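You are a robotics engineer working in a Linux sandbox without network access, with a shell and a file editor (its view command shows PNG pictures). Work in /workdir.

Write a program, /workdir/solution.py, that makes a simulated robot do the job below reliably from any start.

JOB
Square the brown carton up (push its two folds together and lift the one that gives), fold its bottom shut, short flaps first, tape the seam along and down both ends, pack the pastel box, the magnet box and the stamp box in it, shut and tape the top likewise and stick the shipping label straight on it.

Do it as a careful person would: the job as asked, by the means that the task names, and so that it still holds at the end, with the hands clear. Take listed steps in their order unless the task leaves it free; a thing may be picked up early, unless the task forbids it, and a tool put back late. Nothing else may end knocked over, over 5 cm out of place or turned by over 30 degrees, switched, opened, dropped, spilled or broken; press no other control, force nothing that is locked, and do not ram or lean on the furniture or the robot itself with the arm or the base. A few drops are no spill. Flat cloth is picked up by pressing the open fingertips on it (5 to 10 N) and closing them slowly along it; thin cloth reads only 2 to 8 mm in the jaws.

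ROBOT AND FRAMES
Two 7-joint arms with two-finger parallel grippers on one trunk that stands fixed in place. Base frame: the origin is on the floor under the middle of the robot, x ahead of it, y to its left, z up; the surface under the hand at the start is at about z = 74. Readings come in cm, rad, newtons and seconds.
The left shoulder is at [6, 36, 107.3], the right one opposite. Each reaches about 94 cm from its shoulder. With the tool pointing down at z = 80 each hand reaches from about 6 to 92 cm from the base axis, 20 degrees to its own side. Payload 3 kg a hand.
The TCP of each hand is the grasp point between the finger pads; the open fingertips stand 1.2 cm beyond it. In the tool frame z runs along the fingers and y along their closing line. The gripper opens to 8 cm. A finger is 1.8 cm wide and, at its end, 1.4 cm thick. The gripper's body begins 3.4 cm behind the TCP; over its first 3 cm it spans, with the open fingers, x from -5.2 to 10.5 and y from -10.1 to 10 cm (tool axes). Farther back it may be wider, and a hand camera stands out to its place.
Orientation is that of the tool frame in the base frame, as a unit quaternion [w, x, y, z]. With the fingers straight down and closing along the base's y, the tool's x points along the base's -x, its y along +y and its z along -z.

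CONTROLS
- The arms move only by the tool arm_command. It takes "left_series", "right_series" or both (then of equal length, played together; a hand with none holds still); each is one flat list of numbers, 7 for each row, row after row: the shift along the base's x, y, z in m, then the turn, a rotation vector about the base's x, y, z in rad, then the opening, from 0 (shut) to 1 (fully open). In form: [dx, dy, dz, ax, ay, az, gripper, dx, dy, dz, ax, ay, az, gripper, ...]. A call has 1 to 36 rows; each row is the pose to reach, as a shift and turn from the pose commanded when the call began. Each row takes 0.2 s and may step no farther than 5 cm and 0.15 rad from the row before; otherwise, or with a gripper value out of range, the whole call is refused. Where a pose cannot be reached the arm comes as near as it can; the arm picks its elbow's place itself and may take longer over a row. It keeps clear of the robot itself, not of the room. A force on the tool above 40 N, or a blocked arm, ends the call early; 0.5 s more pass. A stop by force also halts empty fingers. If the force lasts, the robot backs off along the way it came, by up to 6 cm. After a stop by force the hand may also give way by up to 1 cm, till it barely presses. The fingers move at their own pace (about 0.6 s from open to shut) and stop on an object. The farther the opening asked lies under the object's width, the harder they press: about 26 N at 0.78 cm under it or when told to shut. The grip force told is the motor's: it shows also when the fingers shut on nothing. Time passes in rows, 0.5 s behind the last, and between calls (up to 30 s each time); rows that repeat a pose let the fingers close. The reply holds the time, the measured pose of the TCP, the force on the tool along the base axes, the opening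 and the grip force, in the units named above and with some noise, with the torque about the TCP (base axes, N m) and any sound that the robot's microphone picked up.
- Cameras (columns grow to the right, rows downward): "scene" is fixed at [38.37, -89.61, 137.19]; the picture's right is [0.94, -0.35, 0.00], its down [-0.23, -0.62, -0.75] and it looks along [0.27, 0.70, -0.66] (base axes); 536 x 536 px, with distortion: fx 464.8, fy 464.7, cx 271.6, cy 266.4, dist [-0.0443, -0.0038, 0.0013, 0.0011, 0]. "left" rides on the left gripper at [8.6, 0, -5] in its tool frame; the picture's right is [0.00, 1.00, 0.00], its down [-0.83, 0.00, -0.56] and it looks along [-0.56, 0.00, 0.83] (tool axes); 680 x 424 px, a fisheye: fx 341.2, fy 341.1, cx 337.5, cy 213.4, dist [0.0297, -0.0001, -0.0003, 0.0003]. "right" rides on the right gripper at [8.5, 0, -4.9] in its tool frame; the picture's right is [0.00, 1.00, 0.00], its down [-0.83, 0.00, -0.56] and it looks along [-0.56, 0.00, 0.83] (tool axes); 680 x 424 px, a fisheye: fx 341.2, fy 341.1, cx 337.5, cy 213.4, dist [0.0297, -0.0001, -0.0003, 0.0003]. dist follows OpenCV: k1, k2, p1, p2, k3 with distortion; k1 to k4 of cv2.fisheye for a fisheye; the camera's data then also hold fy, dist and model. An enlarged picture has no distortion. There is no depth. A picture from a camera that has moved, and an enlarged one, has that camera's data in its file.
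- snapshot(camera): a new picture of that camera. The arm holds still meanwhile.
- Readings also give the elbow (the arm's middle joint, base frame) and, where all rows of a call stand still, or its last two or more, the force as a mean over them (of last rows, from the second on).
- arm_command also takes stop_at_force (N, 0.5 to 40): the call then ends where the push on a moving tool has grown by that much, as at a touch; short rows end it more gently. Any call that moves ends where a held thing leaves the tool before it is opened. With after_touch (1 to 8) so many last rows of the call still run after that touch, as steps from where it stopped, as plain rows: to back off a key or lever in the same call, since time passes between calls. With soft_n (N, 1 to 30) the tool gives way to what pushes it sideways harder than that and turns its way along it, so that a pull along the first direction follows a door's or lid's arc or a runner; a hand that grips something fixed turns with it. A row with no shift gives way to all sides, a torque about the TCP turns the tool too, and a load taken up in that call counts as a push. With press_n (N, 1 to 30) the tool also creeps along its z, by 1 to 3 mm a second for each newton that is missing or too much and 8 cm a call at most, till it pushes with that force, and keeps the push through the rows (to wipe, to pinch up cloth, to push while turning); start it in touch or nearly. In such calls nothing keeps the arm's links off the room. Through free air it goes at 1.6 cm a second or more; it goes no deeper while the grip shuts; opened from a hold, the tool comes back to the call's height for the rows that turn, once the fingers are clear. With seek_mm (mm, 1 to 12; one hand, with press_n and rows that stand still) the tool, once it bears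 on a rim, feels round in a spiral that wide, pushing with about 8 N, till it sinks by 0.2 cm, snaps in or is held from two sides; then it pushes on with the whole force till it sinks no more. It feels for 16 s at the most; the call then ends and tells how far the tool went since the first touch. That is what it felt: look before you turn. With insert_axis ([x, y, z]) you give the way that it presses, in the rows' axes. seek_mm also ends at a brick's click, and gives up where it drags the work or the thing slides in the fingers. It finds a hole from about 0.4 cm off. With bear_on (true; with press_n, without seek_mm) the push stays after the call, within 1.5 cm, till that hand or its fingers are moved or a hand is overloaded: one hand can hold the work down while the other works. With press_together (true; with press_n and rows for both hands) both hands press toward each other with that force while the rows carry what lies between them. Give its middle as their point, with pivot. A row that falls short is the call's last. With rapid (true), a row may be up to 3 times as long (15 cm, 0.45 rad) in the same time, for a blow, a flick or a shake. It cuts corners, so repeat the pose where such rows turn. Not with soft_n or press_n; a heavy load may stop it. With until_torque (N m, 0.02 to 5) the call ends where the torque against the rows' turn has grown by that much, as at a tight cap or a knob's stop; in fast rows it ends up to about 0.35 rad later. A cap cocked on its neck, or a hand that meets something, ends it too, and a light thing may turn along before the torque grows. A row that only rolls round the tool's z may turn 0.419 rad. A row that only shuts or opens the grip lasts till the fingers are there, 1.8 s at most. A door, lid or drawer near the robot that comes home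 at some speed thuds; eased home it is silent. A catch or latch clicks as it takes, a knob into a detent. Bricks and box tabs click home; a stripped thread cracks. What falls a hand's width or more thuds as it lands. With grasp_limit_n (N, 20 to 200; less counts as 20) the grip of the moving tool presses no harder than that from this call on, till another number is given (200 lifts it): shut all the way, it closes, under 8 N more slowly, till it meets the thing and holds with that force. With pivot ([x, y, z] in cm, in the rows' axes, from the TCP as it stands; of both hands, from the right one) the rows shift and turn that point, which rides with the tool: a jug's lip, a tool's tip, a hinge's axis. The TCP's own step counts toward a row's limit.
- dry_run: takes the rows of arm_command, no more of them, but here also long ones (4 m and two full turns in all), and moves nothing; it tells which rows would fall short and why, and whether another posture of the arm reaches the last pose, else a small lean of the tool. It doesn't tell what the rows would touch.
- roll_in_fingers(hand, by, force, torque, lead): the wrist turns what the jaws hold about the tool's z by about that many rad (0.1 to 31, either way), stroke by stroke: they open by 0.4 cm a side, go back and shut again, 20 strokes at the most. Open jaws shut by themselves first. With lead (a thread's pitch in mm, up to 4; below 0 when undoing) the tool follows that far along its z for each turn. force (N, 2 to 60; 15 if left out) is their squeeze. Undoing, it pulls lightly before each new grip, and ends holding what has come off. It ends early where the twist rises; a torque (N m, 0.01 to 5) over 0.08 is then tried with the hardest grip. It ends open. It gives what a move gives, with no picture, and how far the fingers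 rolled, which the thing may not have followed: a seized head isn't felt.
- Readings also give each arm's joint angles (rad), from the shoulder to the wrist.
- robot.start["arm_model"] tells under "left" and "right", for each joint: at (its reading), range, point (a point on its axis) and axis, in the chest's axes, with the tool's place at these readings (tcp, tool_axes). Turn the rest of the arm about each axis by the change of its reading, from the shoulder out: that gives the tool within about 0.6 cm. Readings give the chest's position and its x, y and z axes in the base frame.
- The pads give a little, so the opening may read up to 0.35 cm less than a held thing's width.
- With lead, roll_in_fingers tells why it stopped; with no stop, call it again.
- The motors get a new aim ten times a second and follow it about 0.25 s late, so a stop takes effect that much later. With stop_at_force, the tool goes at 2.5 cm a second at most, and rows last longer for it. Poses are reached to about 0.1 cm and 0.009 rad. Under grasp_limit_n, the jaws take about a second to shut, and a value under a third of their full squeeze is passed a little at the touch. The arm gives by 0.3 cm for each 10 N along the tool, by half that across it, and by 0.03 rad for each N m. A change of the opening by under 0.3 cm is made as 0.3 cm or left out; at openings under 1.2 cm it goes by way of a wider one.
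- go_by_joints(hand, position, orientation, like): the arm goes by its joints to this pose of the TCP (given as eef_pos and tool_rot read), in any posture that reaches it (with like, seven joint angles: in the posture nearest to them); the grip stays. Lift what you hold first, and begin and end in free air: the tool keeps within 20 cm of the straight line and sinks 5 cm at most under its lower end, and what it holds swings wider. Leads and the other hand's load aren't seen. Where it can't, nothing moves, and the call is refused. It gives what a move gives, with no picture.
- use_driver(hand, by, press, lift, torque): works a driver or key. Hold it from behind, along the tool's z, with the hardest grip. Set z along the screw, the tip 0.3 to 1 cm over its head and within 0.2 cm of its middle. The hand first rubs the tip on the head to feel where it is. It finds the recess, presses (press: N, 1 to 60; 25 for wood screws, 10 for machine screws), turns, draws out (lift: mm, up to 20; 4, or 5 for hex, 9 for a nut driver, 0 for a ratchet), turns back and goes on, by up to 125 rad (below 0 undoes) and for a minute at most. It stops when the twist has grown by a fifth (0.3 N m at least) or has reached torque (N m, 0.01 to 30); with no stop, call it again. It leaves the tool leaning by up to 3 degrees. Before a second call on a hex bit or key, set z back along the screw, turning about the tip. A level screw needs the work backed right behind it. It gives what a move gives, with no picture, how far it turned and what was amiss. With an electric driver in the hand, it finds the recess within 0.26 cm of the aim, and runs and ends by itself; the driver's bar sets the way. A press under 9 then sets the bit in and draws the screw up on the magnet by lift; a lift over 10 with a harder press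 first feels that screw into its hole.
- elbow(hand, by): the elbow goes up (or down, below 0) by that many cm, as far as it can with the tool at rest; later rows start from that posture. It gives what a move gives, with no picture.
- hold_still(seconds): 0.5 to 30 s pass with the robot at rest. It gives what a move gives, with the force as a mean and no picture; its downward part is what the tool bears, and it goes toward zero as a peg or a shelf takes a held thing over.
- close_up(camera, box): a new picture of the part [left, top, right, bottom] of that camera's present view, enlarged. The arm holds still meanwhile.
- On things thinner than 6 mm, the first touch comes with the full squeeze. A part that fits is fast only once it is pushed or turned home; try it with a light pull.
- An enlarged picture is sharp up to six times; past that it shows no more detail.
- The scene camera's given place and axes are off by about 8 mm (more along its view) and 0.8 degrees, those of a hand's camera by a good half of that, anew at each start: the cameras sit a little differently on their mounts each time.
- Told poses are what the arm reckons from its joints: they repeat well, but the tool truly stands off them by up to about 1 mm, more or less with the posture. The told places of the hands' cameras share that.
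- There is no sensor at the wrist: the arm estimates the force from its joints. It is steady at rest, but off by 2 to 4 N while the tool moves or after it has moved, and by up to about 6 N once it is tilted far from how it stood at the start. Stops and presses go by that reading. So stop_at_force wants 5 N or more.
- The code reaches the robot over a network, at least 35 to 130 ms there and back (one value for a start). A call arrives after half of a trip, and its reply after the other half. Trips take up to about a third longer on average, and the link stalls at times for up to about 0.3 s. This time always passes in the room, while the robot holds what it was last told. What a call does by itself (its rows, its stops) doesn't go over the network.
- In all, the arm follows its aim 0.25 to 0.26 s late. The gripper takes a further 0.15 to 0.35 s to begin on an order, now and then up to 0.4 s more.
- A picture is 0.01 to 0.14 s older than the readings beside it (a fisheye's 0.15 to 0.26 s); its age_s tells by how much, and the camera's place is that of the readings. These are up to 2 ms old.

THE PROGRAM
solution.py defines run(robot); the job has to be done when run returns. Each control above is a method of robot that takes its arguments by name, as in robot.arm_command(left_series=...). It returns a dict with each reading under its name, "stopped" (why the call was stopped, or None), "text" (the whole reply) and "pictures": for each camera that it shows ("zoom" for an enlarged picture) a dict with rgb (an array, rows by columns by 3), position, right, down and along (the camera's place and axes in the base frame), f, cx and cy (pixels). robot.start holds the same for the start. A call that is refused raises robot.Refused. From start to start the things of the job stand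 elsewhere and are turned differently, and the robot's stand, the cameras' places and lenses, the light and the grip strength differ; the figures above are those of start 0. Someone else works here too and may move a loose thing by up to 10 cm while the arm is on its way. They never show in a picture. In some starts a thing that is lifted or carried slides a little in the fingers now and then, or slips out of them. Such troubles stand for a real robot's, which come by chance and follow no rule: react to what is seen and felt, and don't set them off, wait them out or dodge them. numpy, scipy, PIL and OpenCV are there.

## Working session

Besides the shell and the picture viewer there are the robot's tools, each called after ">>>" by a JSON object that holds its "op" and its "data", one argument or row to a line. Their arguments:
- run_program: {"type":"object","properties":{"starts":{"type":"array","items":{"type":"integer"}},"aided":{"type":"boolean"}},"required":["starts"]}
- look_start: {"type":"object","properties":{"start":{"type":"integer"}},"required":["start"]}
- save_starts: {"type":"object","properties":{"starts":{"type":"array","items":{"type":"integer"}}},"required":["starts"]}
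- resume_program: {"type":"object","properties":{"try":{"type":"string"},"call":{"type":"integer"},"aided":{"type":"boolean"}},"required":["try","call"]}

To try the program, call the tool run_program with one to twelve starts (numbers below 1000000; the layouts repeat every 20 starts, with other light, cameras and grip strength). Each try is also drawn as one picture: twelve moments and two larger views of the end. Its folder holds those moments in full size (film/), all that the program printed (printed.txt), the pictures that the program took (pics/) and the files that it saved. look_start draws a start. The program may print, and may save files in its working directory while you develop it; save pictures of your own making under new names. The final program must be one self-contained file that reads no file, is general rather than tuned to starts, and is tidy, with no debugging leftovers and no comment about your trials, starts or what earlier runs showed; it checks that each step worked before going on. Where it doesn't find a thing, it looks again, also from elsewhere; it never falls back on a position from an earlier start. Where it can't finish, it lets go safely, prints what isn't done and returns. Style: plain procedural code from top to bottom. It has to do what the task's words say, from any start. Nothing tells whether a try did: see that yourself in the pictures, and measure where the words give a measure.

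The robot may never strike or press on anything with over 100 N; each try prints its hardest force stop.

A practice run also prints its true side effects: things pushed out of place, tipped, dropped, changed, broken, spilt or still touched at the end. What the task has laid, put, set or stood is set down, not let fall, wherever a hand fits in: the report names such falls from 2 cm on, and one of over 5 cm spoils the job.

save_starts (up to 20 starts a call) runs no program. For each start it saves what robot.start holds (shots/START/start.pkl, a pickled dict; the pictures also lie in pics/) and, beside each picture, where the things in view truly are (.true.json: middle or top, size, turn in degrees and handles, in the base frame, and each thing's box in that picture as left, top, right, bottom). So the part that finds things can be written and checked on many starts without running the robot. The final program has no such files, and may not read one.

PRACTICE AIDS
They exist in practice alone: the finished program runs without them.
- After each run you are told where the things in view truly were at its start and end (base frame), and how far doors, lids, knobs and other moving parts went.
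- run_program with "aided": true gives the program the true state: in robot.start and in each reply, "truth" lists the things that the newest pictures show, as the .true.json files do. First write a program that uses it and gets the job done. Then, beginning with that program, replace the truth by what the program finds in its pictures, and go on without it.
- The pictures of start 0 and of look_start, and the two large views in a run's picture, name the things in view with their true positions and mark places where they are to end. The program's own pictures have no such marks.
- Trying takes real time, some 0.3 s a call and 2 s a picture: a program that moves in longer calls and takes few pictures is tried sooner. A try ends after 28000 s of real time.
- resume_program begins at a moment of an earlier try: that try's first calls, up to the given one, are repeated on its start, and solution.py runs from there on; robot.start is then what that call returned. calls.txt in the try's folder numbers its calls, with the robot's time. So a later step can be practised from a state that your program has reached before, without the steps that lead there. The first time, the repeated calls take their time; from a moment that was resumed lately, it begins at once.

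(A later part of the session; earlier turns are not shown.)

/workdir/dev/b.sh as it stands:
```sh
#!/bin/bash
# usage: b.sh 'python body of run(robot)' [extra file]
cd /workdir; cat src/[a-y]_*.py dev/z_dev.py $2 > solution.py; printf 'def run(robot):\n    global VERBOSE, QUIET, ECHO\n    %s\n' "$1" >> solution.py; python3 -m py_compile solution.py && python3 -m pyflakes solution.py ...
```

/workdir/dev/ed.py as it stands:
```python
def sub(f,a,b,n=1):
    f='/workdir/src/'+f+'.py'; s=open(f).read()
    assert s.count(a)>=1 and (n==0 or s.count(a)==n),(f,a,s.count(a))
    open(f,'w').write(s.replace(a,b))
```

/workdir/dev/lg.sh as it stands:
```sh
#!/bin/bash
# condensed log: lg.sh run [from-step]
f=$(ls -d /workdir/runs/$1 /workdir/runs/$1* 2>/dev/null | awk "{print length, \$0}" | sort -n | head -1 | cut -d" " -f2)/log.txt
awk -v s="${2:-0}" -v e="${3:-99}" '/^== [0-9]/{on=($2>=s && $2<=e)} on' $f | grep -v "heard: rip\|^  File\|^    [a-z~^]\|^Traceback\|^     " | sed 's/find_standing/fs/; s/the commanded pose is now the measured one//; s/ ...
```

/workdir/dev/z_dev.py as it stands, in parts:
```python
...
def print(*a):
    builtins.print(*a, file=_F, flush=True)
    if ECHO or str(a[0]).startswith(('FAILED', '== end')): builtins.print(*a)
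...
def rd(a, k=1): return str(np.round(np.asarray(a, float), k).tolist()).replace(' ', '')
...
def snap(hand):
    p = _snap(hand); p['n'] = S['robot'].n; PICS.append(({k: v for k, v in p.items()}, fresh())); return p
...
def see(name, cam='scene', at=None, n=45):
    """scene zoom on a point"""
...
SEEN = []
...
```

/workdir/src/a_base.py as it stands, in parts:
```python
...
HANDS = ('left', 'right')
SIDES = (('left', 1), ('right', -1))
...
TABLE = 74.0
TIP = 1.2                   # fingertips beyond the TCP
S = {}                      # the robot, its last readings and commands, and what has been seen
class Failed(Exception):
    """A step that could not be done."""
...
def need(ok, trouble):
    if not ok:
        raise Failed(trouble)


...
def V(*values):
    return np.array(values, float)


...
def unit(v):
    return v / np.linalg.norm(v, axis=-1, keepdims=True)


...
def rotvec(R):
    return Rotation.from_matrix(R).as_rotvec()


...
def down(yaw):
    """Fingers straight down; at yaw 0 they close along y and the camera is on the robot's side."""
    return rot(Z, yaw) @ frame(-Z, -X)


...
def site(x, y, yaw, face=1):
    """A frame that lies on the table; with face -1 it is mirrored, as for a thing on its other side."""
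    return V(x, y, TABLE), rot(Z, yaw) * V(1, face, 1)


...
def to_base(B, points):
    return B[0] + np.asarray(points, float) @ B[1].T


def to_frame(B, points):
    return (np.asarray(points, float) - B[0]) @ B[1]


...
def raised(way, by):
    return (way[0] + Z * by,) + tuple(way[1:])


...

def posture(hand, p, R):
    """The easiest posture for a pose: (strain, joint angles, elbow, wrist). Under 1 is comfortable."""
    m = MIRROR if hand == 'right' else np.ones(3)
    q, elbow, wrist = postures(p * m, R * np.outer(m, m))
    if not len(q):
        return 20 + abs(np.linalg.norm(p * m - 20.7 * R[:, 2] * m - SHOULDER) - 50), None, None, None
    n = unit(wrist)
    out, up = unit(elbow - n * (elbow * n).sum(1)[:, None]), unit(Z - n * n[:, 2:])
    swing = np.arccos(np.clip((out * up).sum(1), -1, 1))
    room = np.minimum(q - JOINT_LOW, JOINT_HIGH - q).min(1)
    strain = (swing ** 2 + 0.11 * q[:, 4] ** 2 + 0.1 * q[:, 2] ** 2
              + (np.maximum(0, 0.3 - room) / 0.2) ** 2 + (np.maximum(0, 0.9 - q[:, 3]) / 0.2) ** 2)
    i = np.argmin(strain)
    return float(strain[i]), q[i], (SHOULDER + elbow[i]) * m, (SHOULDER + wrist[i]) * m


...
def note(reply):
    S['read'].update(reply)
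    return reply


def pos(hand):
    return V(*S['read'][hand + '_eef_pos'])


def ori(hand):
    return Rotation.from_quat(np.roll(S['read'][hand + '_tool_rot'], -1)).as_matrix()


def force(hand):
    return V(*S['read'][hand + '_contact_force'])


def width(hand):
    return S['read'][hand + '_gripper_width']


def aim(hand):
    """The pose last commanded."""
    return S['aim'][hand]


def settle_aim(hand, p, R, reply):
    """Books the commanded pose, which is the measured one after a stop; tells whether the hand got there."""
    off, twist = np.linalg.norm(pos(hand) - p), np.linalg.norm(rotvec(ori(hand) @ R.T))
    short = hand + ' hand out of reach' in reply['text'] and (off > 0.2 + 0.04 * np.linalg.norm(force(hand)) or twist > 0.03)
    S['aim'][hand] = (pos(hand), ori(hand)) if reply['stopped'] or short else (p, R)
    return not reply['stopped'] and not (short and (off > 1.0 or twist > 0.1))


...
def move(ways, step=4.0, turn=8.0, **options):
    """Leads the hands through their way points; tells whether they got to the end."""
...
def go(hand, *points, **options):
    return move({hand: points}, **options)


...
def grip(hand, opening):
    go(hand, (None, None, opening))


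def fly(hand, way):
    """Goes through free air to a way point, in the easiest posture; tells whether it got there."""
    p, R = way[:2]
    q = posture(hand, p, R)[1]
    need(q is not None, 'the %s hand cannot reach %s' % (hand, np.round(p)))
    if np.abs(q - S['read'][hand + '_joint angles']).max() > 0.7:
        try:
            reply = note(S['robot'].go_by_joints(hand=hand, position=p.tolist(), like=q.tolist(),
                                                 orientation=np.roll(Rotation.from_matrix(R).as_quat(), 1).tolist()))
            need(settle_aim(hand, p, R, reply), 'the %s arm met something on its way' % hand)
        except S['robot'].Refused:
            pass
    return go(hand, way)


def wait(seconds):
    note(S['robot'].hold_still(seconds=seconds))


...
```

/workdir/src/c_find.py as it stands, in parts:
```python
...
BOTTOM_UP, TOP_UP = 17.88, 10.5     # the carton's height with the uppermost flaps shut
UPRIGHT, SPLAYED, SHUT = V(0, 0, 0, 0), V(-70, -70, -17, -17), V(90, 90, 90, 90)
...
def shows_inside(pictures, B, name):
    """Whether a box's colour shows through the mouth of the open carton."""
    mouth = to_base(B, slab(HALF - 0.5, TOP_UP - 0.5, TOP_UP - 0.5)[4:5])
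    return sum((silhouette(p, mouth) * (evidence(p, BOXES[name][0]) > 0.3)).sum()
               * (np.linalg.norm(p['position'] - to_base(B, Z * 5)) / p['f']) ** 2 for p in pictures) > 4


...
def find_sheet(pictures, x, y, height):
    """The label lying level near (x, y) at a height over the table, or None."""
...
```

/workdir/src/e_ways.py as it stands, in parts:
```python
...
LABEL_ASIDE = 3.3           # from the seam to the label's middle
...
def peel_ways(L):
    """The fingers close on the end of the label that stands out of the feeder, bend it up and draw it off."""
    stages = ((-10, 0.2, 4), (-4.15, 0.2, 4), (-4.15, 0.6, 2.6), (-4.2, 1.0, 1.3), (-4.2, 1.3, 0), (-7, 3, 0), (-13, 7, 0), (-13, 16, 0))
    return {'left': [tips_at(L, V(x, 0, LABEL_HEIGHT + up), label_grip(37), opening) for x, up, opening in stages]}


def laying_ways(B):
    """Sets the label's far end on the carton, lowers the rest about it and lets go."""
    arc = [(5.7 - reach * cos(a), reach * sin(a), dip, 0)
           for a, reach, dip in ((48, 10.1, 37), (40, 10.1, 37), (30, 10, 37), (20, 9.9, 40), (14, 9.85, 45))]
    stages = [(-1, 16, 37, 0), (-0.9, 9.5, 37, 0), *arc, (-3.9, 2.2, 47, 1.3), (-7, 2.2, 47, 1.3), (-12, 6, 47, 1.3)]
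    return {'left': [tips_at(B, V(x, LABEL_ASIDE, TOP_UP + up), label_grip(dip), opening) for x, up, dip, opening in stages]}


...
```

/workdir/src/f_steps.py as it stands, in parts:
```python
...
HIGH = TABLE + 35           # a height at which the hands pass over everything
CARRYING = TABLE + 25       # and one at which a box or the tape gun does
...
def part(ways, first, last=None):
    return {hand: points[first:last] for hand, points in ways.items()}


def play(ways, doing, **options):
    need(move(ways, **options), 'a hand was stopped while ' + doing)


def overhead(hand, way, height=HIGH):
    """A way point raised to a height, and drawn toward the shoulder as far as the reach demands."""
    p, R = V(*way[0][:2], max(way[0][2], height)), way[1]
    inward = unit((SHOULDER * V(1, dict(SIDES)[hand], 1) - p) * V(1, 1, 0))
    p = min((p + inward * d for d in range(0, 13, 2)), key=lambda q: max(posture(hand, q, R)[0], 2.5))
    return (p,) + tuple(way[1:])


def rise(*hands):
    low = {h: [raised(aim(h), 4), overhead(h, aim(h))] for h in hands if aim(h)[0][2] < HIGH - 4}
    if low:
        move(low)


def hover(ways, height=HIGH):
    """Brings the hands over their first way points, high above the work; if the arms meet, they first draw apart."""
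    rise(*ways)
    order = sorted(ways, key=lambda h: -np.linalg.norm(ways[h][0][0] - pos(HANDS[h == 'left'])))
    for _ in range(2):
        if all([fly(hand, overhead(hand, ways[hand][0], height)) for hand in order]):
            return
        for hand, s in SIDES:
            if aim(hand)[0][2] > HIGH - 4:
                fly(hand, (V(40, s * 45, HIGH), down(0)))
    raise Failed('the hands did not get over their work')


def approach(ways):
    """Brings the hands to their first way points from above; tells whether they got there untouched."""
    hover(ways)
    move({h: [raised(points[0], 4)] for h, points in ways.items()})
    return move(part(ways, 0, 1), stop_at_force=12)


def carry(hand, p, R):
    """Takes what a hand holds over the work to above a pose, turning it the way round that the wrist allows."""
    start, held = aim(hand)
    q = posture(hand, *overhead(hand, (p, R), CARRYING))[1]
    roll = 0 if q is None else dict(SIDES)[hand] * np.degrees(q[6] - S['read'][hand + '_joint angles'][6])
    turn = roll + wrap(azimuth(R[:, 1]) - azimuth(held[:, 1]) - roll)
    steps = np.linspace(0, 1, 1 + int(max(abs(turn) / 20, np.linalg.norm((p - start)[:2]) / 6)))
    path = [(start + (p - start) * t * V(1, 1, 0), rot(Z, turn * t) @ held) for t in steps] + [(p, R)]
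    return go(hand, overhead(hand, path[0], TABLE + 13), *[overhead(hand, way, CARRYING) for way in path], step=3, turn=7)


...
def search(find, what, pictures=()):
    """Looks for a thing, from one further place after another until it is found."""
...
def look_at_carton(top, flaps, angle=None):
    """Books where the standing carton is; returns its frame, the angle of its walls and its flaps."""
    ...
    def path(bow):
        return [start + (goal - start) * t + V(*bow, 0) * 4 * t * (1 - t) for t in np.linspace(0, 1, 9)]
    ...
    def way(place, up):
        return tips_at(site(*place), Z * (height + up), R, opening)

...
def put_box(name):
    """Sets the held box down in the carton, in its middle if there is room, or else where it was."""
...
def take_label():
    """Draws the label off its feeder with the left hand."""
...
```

```bash
cd /workdir/dev; python3 - <<'E'
from ed import sub
sub('a_base','''def posture(hand, p, R):
    """The easiest posture for a pose: (strain, joint angles, elbow, wrist). Under 1 is comfortable."""''','''def posture(hand, p, R, near=None):
    """The easiest posture for a pose, also near another if given: (strain, joint angles, elbow, wrist). Under 1 is comfortable."""''')
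sub('a_base','''    i = np.argmin(strain)
''','''    i = np.argmin(strain if near is None else strain + 0.3 * ((q - near) ** 2).sum(1))
''')
f='/workdir/src/a_base.py'; s=open(f).read()
a=s.index('def fly('); b=s.index('def wait(')
s=s[:a]+'''def fly(hand, way, then=None, anyhow=True):
    """Goes through free air to a way point, in a posture that also suits the next one; tells whether it got there.

    Where the arm finds no way into that posture, it goes straight or, without anyhow, stays.
    """
    p, R = way[:2]
    q = posture(hand, p, R, then and posture(hand, *then[:2])[1])[1]
    need(q is not None, 'the %s hand cannot reach %s' % (hand, np.round(p)))
    if np.abs(q - S['read'][hand + '_joint angles']).max() > 0.7:
        try:
            reply = note(S['robot'].go_by_joints(hand=hand, position=p.tolist(), like=q.tolist(),
                                                 orientation=np.roll(Rotation.from_matrix(R).as_quat(), 1).tolist()))
            need(settle_aim(hand, p, R, reply), 'the %s arm met something on its way' % hand)
        except S['robot'].Refused:
            if not anyhow:
                return False
    return go(hand, way)


'''+s[b:]
open(f,'w').write(s)
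f='/workdir/src/f_steps.py'; s=open(f).read()
a=s.index('def hover('); b=s.index('def approach(')
s=s[:a]+'''def hover(ways, height=HIGH):
    """Brings the hands over their first way points, high above the work and well apart."""
    rise(*ways)
    first = {hand: points[0] for hand, points in ways.items()}
    across = (first['left'][0] - first['right'][0]) * V(1, 1, 0) if len(first) == 2 else Y * 99
    apart = unit(across) * max(0, 17 - np.linalg.norm(across) / 2)
    goal = {h: overhead(h, (first[h][0] + s * apart, *first[h][1:]), height) for h, s in SIDES if h in first}
    order = sorted(goal, key=lambda h: -np.linalg.norm(goal[h][0] - pos(HANDS[h == 'left'])))
    for last_try in (False, False, True):
        for hand, s in SIDES:
            if last_try and aim(hand)[0][2] > HIGH - 4:
                fly(hand, (V(40, s * 45, HIGH), down(0)))
        if all([fly(hand, goal[hand], first[hand], last_try) for hand in order]):
            return
    raise Failed('the hands did not get over their work')


'''+s[b:]
open(f,'w').write(s)
sub('f_steps','''    move({h: [raised(points[0], 4)] for h, points in ways.items()})
''','''    move({h: [overhead(h, points[0]), raised(points[0], 4)] for h, points in ways.items()})
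''')
sub('f_steps','''    return go(hand, overhead(hand, path[0], TABLE + 13), *[overhead(hand, way, CARRYING) for way in path], step=3, turn=7)
''','''    if go(hand, overhead(hand, path[0], TABLE + 13), *[overhead(hand, way, CARRYING) for way in path], step=3, turn=7):
        return True
    if width(hand) < 1.5:
        return False
    rise(hand)
    return fly(hand, overhead(hand, (p, R)), (p, R)) and go(hand, overhead(hand, (p, R), CARRYING), step=3)
''')
E
cat > x.py <<'E'
def x1():
    put_box('pastel box')
    B, _, S['flaps'] = look_at_carton(TOP_UP, S['flaps']); shows_inside(S['pictures'], B, 'pastel box')
def x2():
    global VERBOSE
    f=move
    def m(ways,**k):
        ok=f(ways,**k); print(rd(pos('left'),0),rd(S['read']['left_joint angles']), rd(S['read']['left_elbow'],0)); return ok
    globals()['move']=m
    take_label()
    ways = laying_ways(site(*S['carton']))
    play(part(ways, 0, 2), 'carrying the label', step=2.5, turn=6)
    move(part(ways, 2, -3), step=0.5)
    move(part(ways, -3, -2), step=0.3)
    move(part(ways, -2), step=0.7)
    B = look_at_carton(TOP_UP, SHUT)[0]
    place = find_sheet(S['pictures'], *to_base(B, Y * LABEL_ASIDE)[:2], TOP_UP)
E
cd ..; dev/b.sh 'ECHO=False; dev_run(robot,[x2],"075_start5",call=523)' dev/x.py; sed -n 519,526p runs/075_start5/calls.txt | tr '\n' ';'
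```

```text
519 870.0 s arm_command;520 871.3 s arm_command;521 872.4 s hold_still;522 872.4 s snapshot;523 873.5 s hold_still;524 873.6 s snapshot;525 876.2 s go_by_joints;526 877.0 s arm_command;
```

```bash
cd /workdir; dev/b.sh 'ECHO=False; dev_run(robot,[x2],"075_start5",call=524)' dev/x.py
```

```text
(no output)
```

>>> {"op": "resume_program", "data": {
  "try": "075_start5",
  "call": 524,
  "aided": true
}}

```text
start 5: the program ran to its end; ended at 928 s after 25 calls; force stops 0; side effects: none; picture: runs/077_start5/film.png
truly, at the start (base frame, cm): brown carton middle [44.4, -17.1, 74.2], turned -86.0 degrees; pastel box middle [47.3, 29.1, 75.3], turned -138.0 degrees; brown carton inside top [39.9, -17.4, 81.8], turned -86.0 degrees; magnet box middle [33.0, 13.7, 75.6], turned 149.0 degrees; stamp box middle [47.8, 6.9, 75.8], turned 152.0 degrees; shipping label middle [60.6, 16.4, 81.5], turned -102.0 degrees; brown carton back top flap middle [54.3, -31.5, 75.1], turned to 0.0 degrees (shut 90.0, open 0.0); carton leaflet middle [83.0, -25.0, 87.3], turned -88.0 degrees; label feeder middle [63.2, 15.9, 77.7], turned -102.0 degrees; brown carton back wall middle [45.4, -32.1, 75.1], turned to 178.0 degrees (shut 90.0, open 0.0); brown carton front top flap middle [53.2, -16.5, 74.2], turned to 0.0 degrees (shut 90.0, open 0.0); brown carton right wall middle [45.7, -35.6, 74.4], turned to 2.0 degrees (shut 90.0, open 0.0); brown carton left top flap middle [52.6, -13.0, 74.8], turned to 0.0 degrees (shut 90.0, open 0.0); red tape gun middle [47.9, -50.6, 76.9], turned 10.0 degrees; brown carton left wall middle [44.1, -13.6, 74.8], turned to 2.0 degrees (shut 90.0, open 0.0); brown carton back bottom flap middle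 [36.5, -32.7, 75.1], turned to 0.0 degrees (shut 90.0, open 0.0)
truly, at the end (base frame, cm): brown carton middle [55.3, -14.6, 79.2], turned 0.0 degrees; shipping label middle [58.4, 16.9, 83.9], turned -102.0 degrees; brown carton front top flap middle [55.3, -18.4, 84.3], turned to 90.4 degrees (shut 90.0, open 0.0); brown carton back top flap middle [56.0, -26.1, 84.3], turned to 90.4 degrees (shut 90.0, open 0.0); brown carton back wall middle [56.0, -30.0, 79.2], turned to 92.5 degrees (shut 90.0, open 0.0); red tape gun middle [48.1, -50.7, 76.9], turned 10.0 degrees; brown carton left top flap middle [48.2, -22.2, 83.6], turned to 94.5 degrees (shut 90.0, open 0.0); brown carton right top flap middle [63.0, -22.4, 83.5], turned to 96.6 degrees (shut 90.0, open 0.0); label feeder middle [63.2, 15.9, 77.7], turned -102.0 degrees; brown carton left wall middle [44.4, -22.3, 79.2], turned to 87.5 degrees (shut 90.0, open 0.0); brown carton right wall middle [66.8, -22.2, 79.2], turned to 87.5 degrees (shut 90.0, open 0.0); carton leaflet middle [83.0, -25.0, 87.3], turned -88.0 degrees
truly, parts that move: brown carton back top flap turns from 90 (shut) to 0 (open) degrees: 0 at the start, -123.8 to 90.5 on the way, 90.4 at the end; brown carton back wall turns from 90 (shut) to 0 (open) degrees: 178 at the start, 71.1 to 178 on the way, 92.5 at the end; brown carton front top flap turns from 90 (shut) to 0 (open) degrees: 0 at the start, -124.4 to 90.4 on the way, 90.4 at the end; brown carton right wall turns from 90 (shut) to 0 (open) degrees: 2 at the start, 2 to 108.9 on the way, 87.5 at the end; brown carton left top flap turns from 90 (shut) to 0 (open) degrees: 0 at the start, -37 to 159.6 on the way, 94.5 at the end; brown carton left wall turns from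 90 (shut) to 0 (open) degrees: 2 at the start, 2 to 108.9 on the way, 87.5 at the end; brown carton back bottom flap turns from 90 (shut) to 0 (open) degrees: 0 at the start, -1.6 to 90.5 on the way, 90 at the end; brown carton right bottom flap turns from 90 (shut) to 0 (open) degrees: -0 at the start, -1.2 to 162.4 on the way, 92.8 at the end
== end at call 549 t=928
```

```bash
cd /workdir; dev/lg.sh 077_start5 | head -30; dev/b.sh 'ECHO=False; dev_run(robot,[x1],"075_start4",call=323)' dev/x.py
```

```text
== 0 x2 at call 524 t=876
[53,18,109] [0.3,-0.2,0,2.2,0,1.1,0.2] [9,35,140]
[53,18,109] [0.3,-0.2,0,2.2,0,1.1,0.2] [9,35,140]
  #529 find_label: shippi [60.7,16.4,-12] err [0.1,0,0] z81.5 tilt0
[50,19,109] [-0.1,-0.4,0.3,2.5,-2.2,-0.1,0.7] [2,33,140]
[50,19,86] [0.4,0.1,-0,2.6,-2.8,0.5,1.4] [18,31,137]
[50,19,82] [0.2,0.3,0.2,2.6,-2.9,0.6,1.4] [22,32,136]
[56,17,82] [0.2,0.4,0.2,2.4,-2.9,0.6,1.4] [24,31,134]
   #535 MOVED shipping l [60.6,16.4,81.5]>[59.5,16.7,83.6] yaw -102>-102 tilt 72
[56,18,84] [0.2,0.3,0.2,2.4,-2.8,0.5,1.3] [24,32,134]
[56,18,84] [0.2,0.3,0.2,2.4,-2.8,0.5,1.3] [24,32,134]
[47,19,98] [0.1,-0.2,0.2,2.6,-2.7,0.2,1.3] [6,34,140]
[54,-19,95] [0.5,0.7,0.6,1.7,-1.6,1,0.5] [26,20,128]
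[51,-19,88] [0.5,0.8,0.6,1.7,-1.6,1,0.5] [28,20,126]
[51,-19,88] [0.4,0.8,0.6,1.7,-1.6,1,0.5] [28,20,126]
[43,-19,91] [0.5,0.6,0.7,1.9,-1.4,1,0.5] [24,21,130]
[43,-19,109] [0.3,0.3,0.9,1.8,-1.1,1.1,0.2] [18,25,135]
[53,-1,109] [0.4,0.1,0.2,1.9,0.1,1,-1] [15,30,138]
[53,-1,109] [0.4,0.1,0.2,1.9,0.1,1,-1] [15,30,138]
  #549 fs: [55.6,-22.4,1.9][90,77,77,90,81] fill 0.98 err [-0,-0.1,1.9] b:90,?,?,? t:90,90,94,97 th88,
  #549 find_sheet: shippi [75.2,-17.6,44.2] err [16.8,-34.5,56.2] z83.9 tilt87
== end at call 549 t=928
```

>>> {"op": "resume_program", "data": {
  "try": "075_start4",
  "call": 323,
  "aided": true
}}

```text
start 4: the program ran to its end; ended at 584 s after 19 calls; force stops 0; side effects: none; picture: runs/078_start4/film.png
truly, at the start (base frame, cm): brown carton middle [50.3, -26.0, 74.2], turned -95.0 degrees; pastel box middle [39.7, 5.7, 75.3], turned 102.0 degrees; brown carton inside top [45.9, -25.6, 81.8], turned -95.0 degrees; magnet box middle [49.2, 4.9, 75.6], turned 59.0 degrees; stamp box middle [53.9, -6.0, 75.8], turned -112.0 degrees; shipping label middle [66.7, 3.5, 81.5], turned -85.0 degrees; brown carton back wall middle [49.0, -40.9, 75.1], turned to 178.0 degrees (shut 90.0, open 0.0); label feeder middle [69.2, 3.7, 77.7], turned -85.0 degrees; brown carton back top flap middle [57.8, -41.7, 75.1], turned to 0.0 degrees (shut 90.0, open 0.0); brown carton left wall middle [50.6, -22.5, 74.8], turned to 2.0 degrees (shut 90.0, open 0.0); brown carton front top flap middle [59.1, -26.8, 74.2], turned to 0.0 degrees (shut 90.0, open 0.0); brown carton back bottom flap middle [40.1, -40.2, 75.1], turned to 0.0 degrees (shut 90.0, open 0.0); brown carton left top flap middle [59.1, -23.3, 74.8], turned to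 0.0 degrees (shut 90.0, open 0.0); brown carton front bottom flap middle [41.4, -25.2, 74.2], turned to 0.0 degrees (shut 90.0, open 0.0); brown carton left bottom flap middle [42.1, -21.8, 74.8], turned to 0.0 degrees (shut 90.0, open 0.0); brown carton right bottom flap middle [40.2, -43.7, 74.4], turned to -0.0 degrees (shut 90.0, open 0.0)
truly, at the end (base frame, cm): brown carton middle [52.9, -22.1, 79.2], turned 54.0 degrees; pastel box middle [59.7, -26.4, 75.7], turned 145.0 degrees; brown carton inside top [59.2, -26.5, 74.8], turned 54.0 degrees; magnet box middle [49.2, 4.9, 75.6], turned 59.0 degrees; stamp box middle [50.6, -5.1, 75.8], turned -115.0 degrees; shipping label middle [66.7, 3.5, 81.5], turned -85.0 degrees; brown carton left top flap middle [52.3, -36.3, 87.6], turned to -16.3 degrees (shut 90.0, open 0.0); brown carton right top flap middle [66.4, -16.3, 87.6], turned to -15.9 degrees (shut 90.0, open 0.0); brown carton front top flap middle [50.0, -20.0, 85.6], turned to -69.6 degrees (shut 90.0, open 0.0); brown carton back top flap middle [68.7, -32.6, 85.7], turned to -69.2 degrees (shut 90.0, open 0.0); brown carton left wall middle [52.9, -35.4, 79.2], turned to 87.5 degrees (shut 90.0, open 0.0); brown carton right wall middle [65.9, -17.2, 79.2], turned to 87.5 degrees (shut 90.0, open 0.0); red tape gun middle [53.0, -60.5, 76.9], turned 11.0 degrees; label feeder middle [69.2, 3.7, 77.7], turned -85.0 degrees; brown carton back wall middle [65.8, -30.5, 79.2], turned to 92.5 degrees (shut 90.0, open 0.0); brown carton left bottom flap middle [55.0, -32.2, 74.7], turned to 91.5 degrees (shut 90.0, open 0.0)
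truly, parts that move: brown carton back wall turns from 90 (shut) to 0 (open) degrees: 178 at the start, 71.3 to 178 on the way, 92.5 at the end; brown carton back top flap turns from 90 (shut) to 0 (open) degrees: 0 at the start, -123.5 to 3.7 on the way, -69.2 at the end; brown carton left wall turns from 90 (shut) to 0 (open) degrees: 2 at the start, 2 to 108.7 on the way, 87.5 at the end; brown carton front top flap turns from 90 (shut) to 0 (open) degrees: 0 at the start, -124.3 to 3.6 on the way, -69.6 at the end; brown carton back bottom flap turns from 90 (shut) to 0 (open) degrees: 0 at the start, -1.8 to 90.5 on the way, 90.1 at the end; brown carton left top flap turns from 90 (shut) to 0 (open) degrees: 0 at the start, -36.7 to 0.2 on the way, -16.3 at the end; brown carton front bottom flap turns from 90 (shut) to 0 (open) degrees: 0 at the start, 0 to 90.4 on the way, 90.3 at the end; brown carton left bottom flap turns from 90 (shut) to 0 (open) degrees: 0 at the start, -1.2 to 159.5 on the way, 91.5 at the end
== end at call 342 t=584
```

```bash
cd /workdir; dev/lg.sh 078_start4 | head -30
```

```text
== 0 x1 at call 323 t=550
  #325 fs: [59.6,-26.5,55][90,-69,-66,-13,-23] fill 0.99 err [0.2,-0.2,0.6] b:90,?,?,94 t:-70,-69,-16,-16 th88,
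   #326 arm_co L[52,-14,99]F[0,-1,2]w4.8 left hand OOR: row 19 (row 19: joint 1 at its end ; short by 2.1 cm and 0.035 rad)
   #333 SLID pastel box [-0.5,0,1.3]>[-0.6,0.1,1.8] yaw 145 tilt 0
  #342 fs: [59.6,-26.3,55.8][90,-70,-68,-15,-20] fill 0.85 err [0.2,-0,1.4] b:?,?,92,? t:-70,-69,-16,-16 th88,
  #342 shows_inside: True
== end at call 342 t=584
```

```bash
cd /workdir; cat > dev/x.py <<'E'
def x2():
    global VERBOSE
    L = site(*S['label'])
    hover({'left': [(to_base(L, X * -8), L[1] @ down(0), 8)], 'right': [(V(35, -58, HIGH), down(40), 8)]})
    S['label'] = search(find_label, 'the label', [snap('left')])
    L = site(*S['label']); ways = peel_ways(L)
    def t():
        r=S['robot'].snapshot(camera='left'); cv2.imwrite(f'see{len(SEEN)+1:02}.png', r['pictures']['left']['rgb'][60:400,170:510,::-1]); SEEN.append(0)
        s=see('shipping label',at=to_base(L,V(-3,0,8)),n=22)
        print(rd(to_frame(L,pos('left')+ori('left')[:,2]*TIP),2), rd(np.degrees(rotvec(ori('left')@aim('left')[1].T))), width('left'), rd(force('left')), s)
    approach(ways); print(move(part(ways, 1, 2), stop_at_force=8)); t()
    move(part(ways, 2, 3), step=0.15); t()
    move(part(ways, 3, 4), step=0.15); t()
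    move(part(ways, 4, 5), step=0.15); t()
    grip('left', 0)
    move(part(ways, 5, 6), step=0.9); t()
    move(part(ways, 6), step=0.9); t()
E
dev/b.sh 'ECHO=False; dev_run(robot,[x2],"075_start5",call=524)' dev/x.py
```

```text
(no output)
```

>>> {"op": "resume_program", "data": {
  "try": "075_start5",
  "call": 524,
  "aided": true
}}

```text
start 5: the program ran to its end; ended at 907 s after 29 calls; force stops 0; side effects: parcel label is still touched; picture: runs/079_start5/film.png
truly, at the start (base frame, cm): brown carton middle [44.4, -17.1, 74.2], turned -86.0 degrees; pastel box middle [47.3, 29.1, 75.3], turned -138.0 degrees; brown carton inside top [39.9, -17.4, 81.8], turned -86.0 degrees; magnet box middle [33.0, 13.7, 75.6], turned 149.0 degrees; stamp box middle [47.8, 6.9, 75.8], turned 152.0 degrees; shipping label middle [60.6, 16.4, 81.5], turned -102.0 degrees; brown carton back top flap middle [54.3, -31.5, 75.1], turned to 0.0 degrees (shut 90.0, open 0.0); carton leaflet middle [83.0, -25.0, 87.3], turned -88.0 degrees; label feeder middle [63.2, 15.9, 77.7], turned -102.0 degrees; brown carton back wall middle [45.4, -32.1, 75.1], turned to 178.0 degrees (shut 90.0, open 0.0); brown carton front top flap middle [53.2, -16.5, 74.2], turned to 0.0 degrees (shut 90.0, open 0.0); brown carton right wall middle [45.7, -35.6, 74.4], turned to 2.0 degrees (shut 90.0, open 0.0); brown carton left top flap middle [52.6, -13.0, 74.8], turned to 0.0 degrees (shut 90.0, open 0.0); red tape gun middle [47.9, -50.6, 76.9], turned 10.0 degrees; brown carton left wall middle [44.1, -13.6, 74.8], turned to 2.0 degrees (shut 90.0, open 0.0); brown carton back bottom flap middle [36.5, -32.7, 75.1], turned to 0.0 degrees (shut 90.0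, open 0.0)
truly, at the end (base frame, cm): brown carton middle [55.3, -14.6, 79.2], turned 0.0 degrees; shipping label middle [50.8, 18.4, 94.2], turned -102.0 degrees; label feeder middle [63.1, 15.9, 77.7], turned -102.0 degrees; red tape gun middle [48.1, -50.7, 76.9], turned 10.0 degrees; brown carton front top flap middle [55.3, -18.4, 84.3], turned to 90.4 degrees (shut 90.0, open 0.0); brown carton left top flap middle [48.2, -22.2, 83.6], turned to 94.5 degrees (shut 90.0, open 0.0)
truly, parts that move: brown carton back top flap turns from 90 (shut) to 0 (open) degrees: 0 at the start, 0 to 90.4 on the way, 90.4 at the end; brown carton back wall turns from 90 (shut) to 0 (open) degrees: 178 at the start, 92.5 to 178 on the way, 92.5 at the end; brown carton front top flap turns from 90 (shut) to 0 (open) degrees: 0 at the start, 0 to 90.4 on the way, 90.4 at the end; brown carton right wall turns from 90 (shut) to 0 (open) degrees: 2 at the start, 2 to 87.5 on the way, 87.5 at the end; brown carton left top flap turns from 90 (shut) to 0 (open) degrees: 0 at the start, 0 to 94.5 on the way, 94.5 at the end; brown carton left wall turns from 90 (shut) to 0 (open) degrees: 2 at the start, 2 to 87.5 on the way, 87.5 at the end; brown carton back bottom flap turns from 90 (shut) to 0 (open) degrees: 0 at the start, 0 to 0 on the way, 0 at the end; brown carton right top flap turns from 90 (shut) to 0 (open) degrees: 96.6 at the start, 96.6 to 96.6 on the way, 96.6 at the end
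== end at call 553 t=906
```

```bash
cd /workdir; r=$(ls runs | tail -1); echo $r; dev/lg.sh $r | grep -v close_ | head -30; python3 - <<E
import cv2,glob,numpy as np
fs=sorted(glob.glob('/workdir/runs/$r/see*.png')); ims=[cv2.resize(cv2.imread(f),(240,240)) for f in fs]
cv2.imwrite('/workdir/pics/m.png',np.vstack([np.hstack(ims[0::2]),np.hstack(ims[1::2])]))
E
```

```text
079_start5
== 0 x2 at call 524 t=876
  #529 find_label: shippi [60.7,16.5,-11.2] err [0.1,0.1,0.8] z81.5 tilt0
True
[-4.17,-0.05,7.65] [0.1,0.1,0] 3.99 [-3.6,-1.6,2.4] ([60.6, 16.4, 81.5], -102, 0)
[-4.16,0.07,8.05] [0.1,0.1,0] 2.59 [-2.4,-1.6,1.3] ([60.6, 16.4, 81.6], -102, 0)
   #541 MOVED shipping l [60.6,16.4,81.5]>[60.7,16.4,82.1] yaw -102>-102 tilt 0
[-4.16,0,8.51] [0.1,0.1,0] 1.29 [-0.5,-1.9,0.3] ([60.7, 16.4, 82.1], -102, 0)
   #544 MOVED shipping l [60.7,16.4,82.1]>[60.9,16.4,82.6] yaw -102>-102 tilt 0
[-3.98,-0.01,8.98] [0.1,-0.4,-0] 0.03 [0.3,-2,4.1] ([60.9, 16.4, 82.6], -102, 0)
[-7.04,-0.02,10.5] [0.1,0.1,0] 0.03 [-0.7,-2.6,1.7] ([57.9, 17, 83.4], -102, 18)
[-12.97,0.02,23.55] [0.1,0.1,0] 0.03 [-2,-1.8,2] ([50.8, 18.4, 94.2], -102, 49)
== end at call 553 t=906
```

View /workdir/pics/m.png

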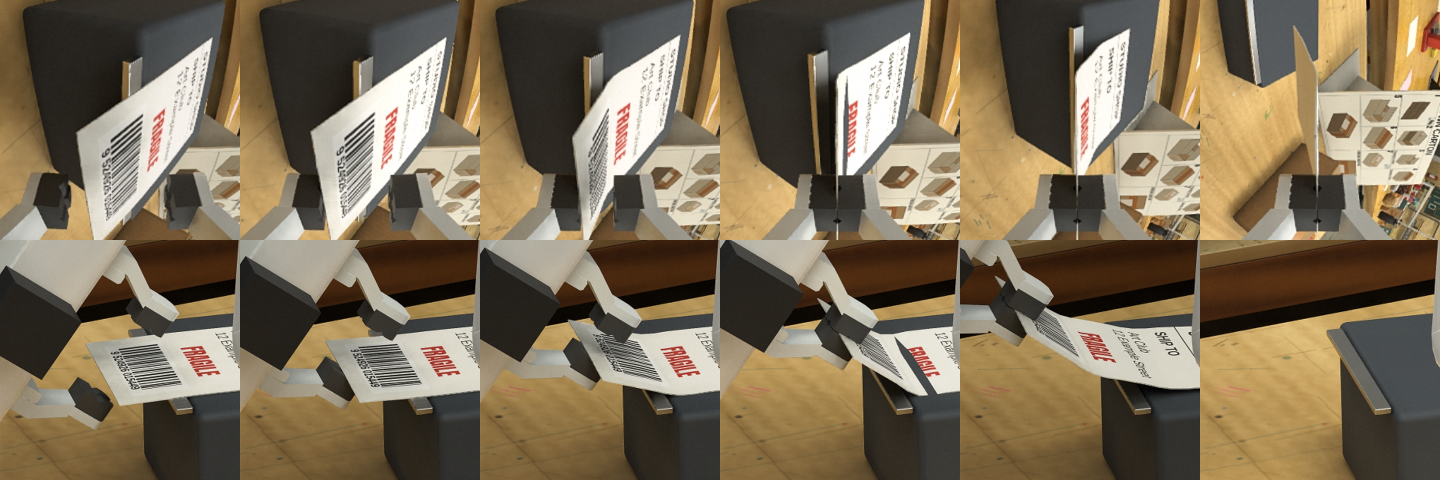

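```bash
cd /workdir; wc -l src/*; cat dev/b.sh dev/final.sh; ls runs | tail -5
```

```text
  283 src/a_base.py
  244 src/b_see.py
  182 src/c_find.py
   77 src/d_clear.py
  310 src/e_ways.py
  618 src/f_steps.py
   16 src/z_run.py
 1730 total
#!/bin/bash
# usage: b.sh 'python body of run(robot)' [extra file]
cd /workdir; cat src/[a-y]_*.py dev/z_dev.py $2 > solution.py; printf 'def run(robot):\n    global VERBOSE, QUIET, ECHO\n    %s\n' "$1" >> solution.py; python3 -m py_compile solution.py && python3 -m pyflakes solution.py 2>/dev/null | head
#!/bin/bash
cd /workdir; cat src/[a-z]_*.py > solution.py; python3 -m py_compile solution.py && python3 -m pyflakes solution.py 2>/dev/null | head; wc -l solution.py
075_start6
076_start4
077_start5
078_start4
079_start5
```

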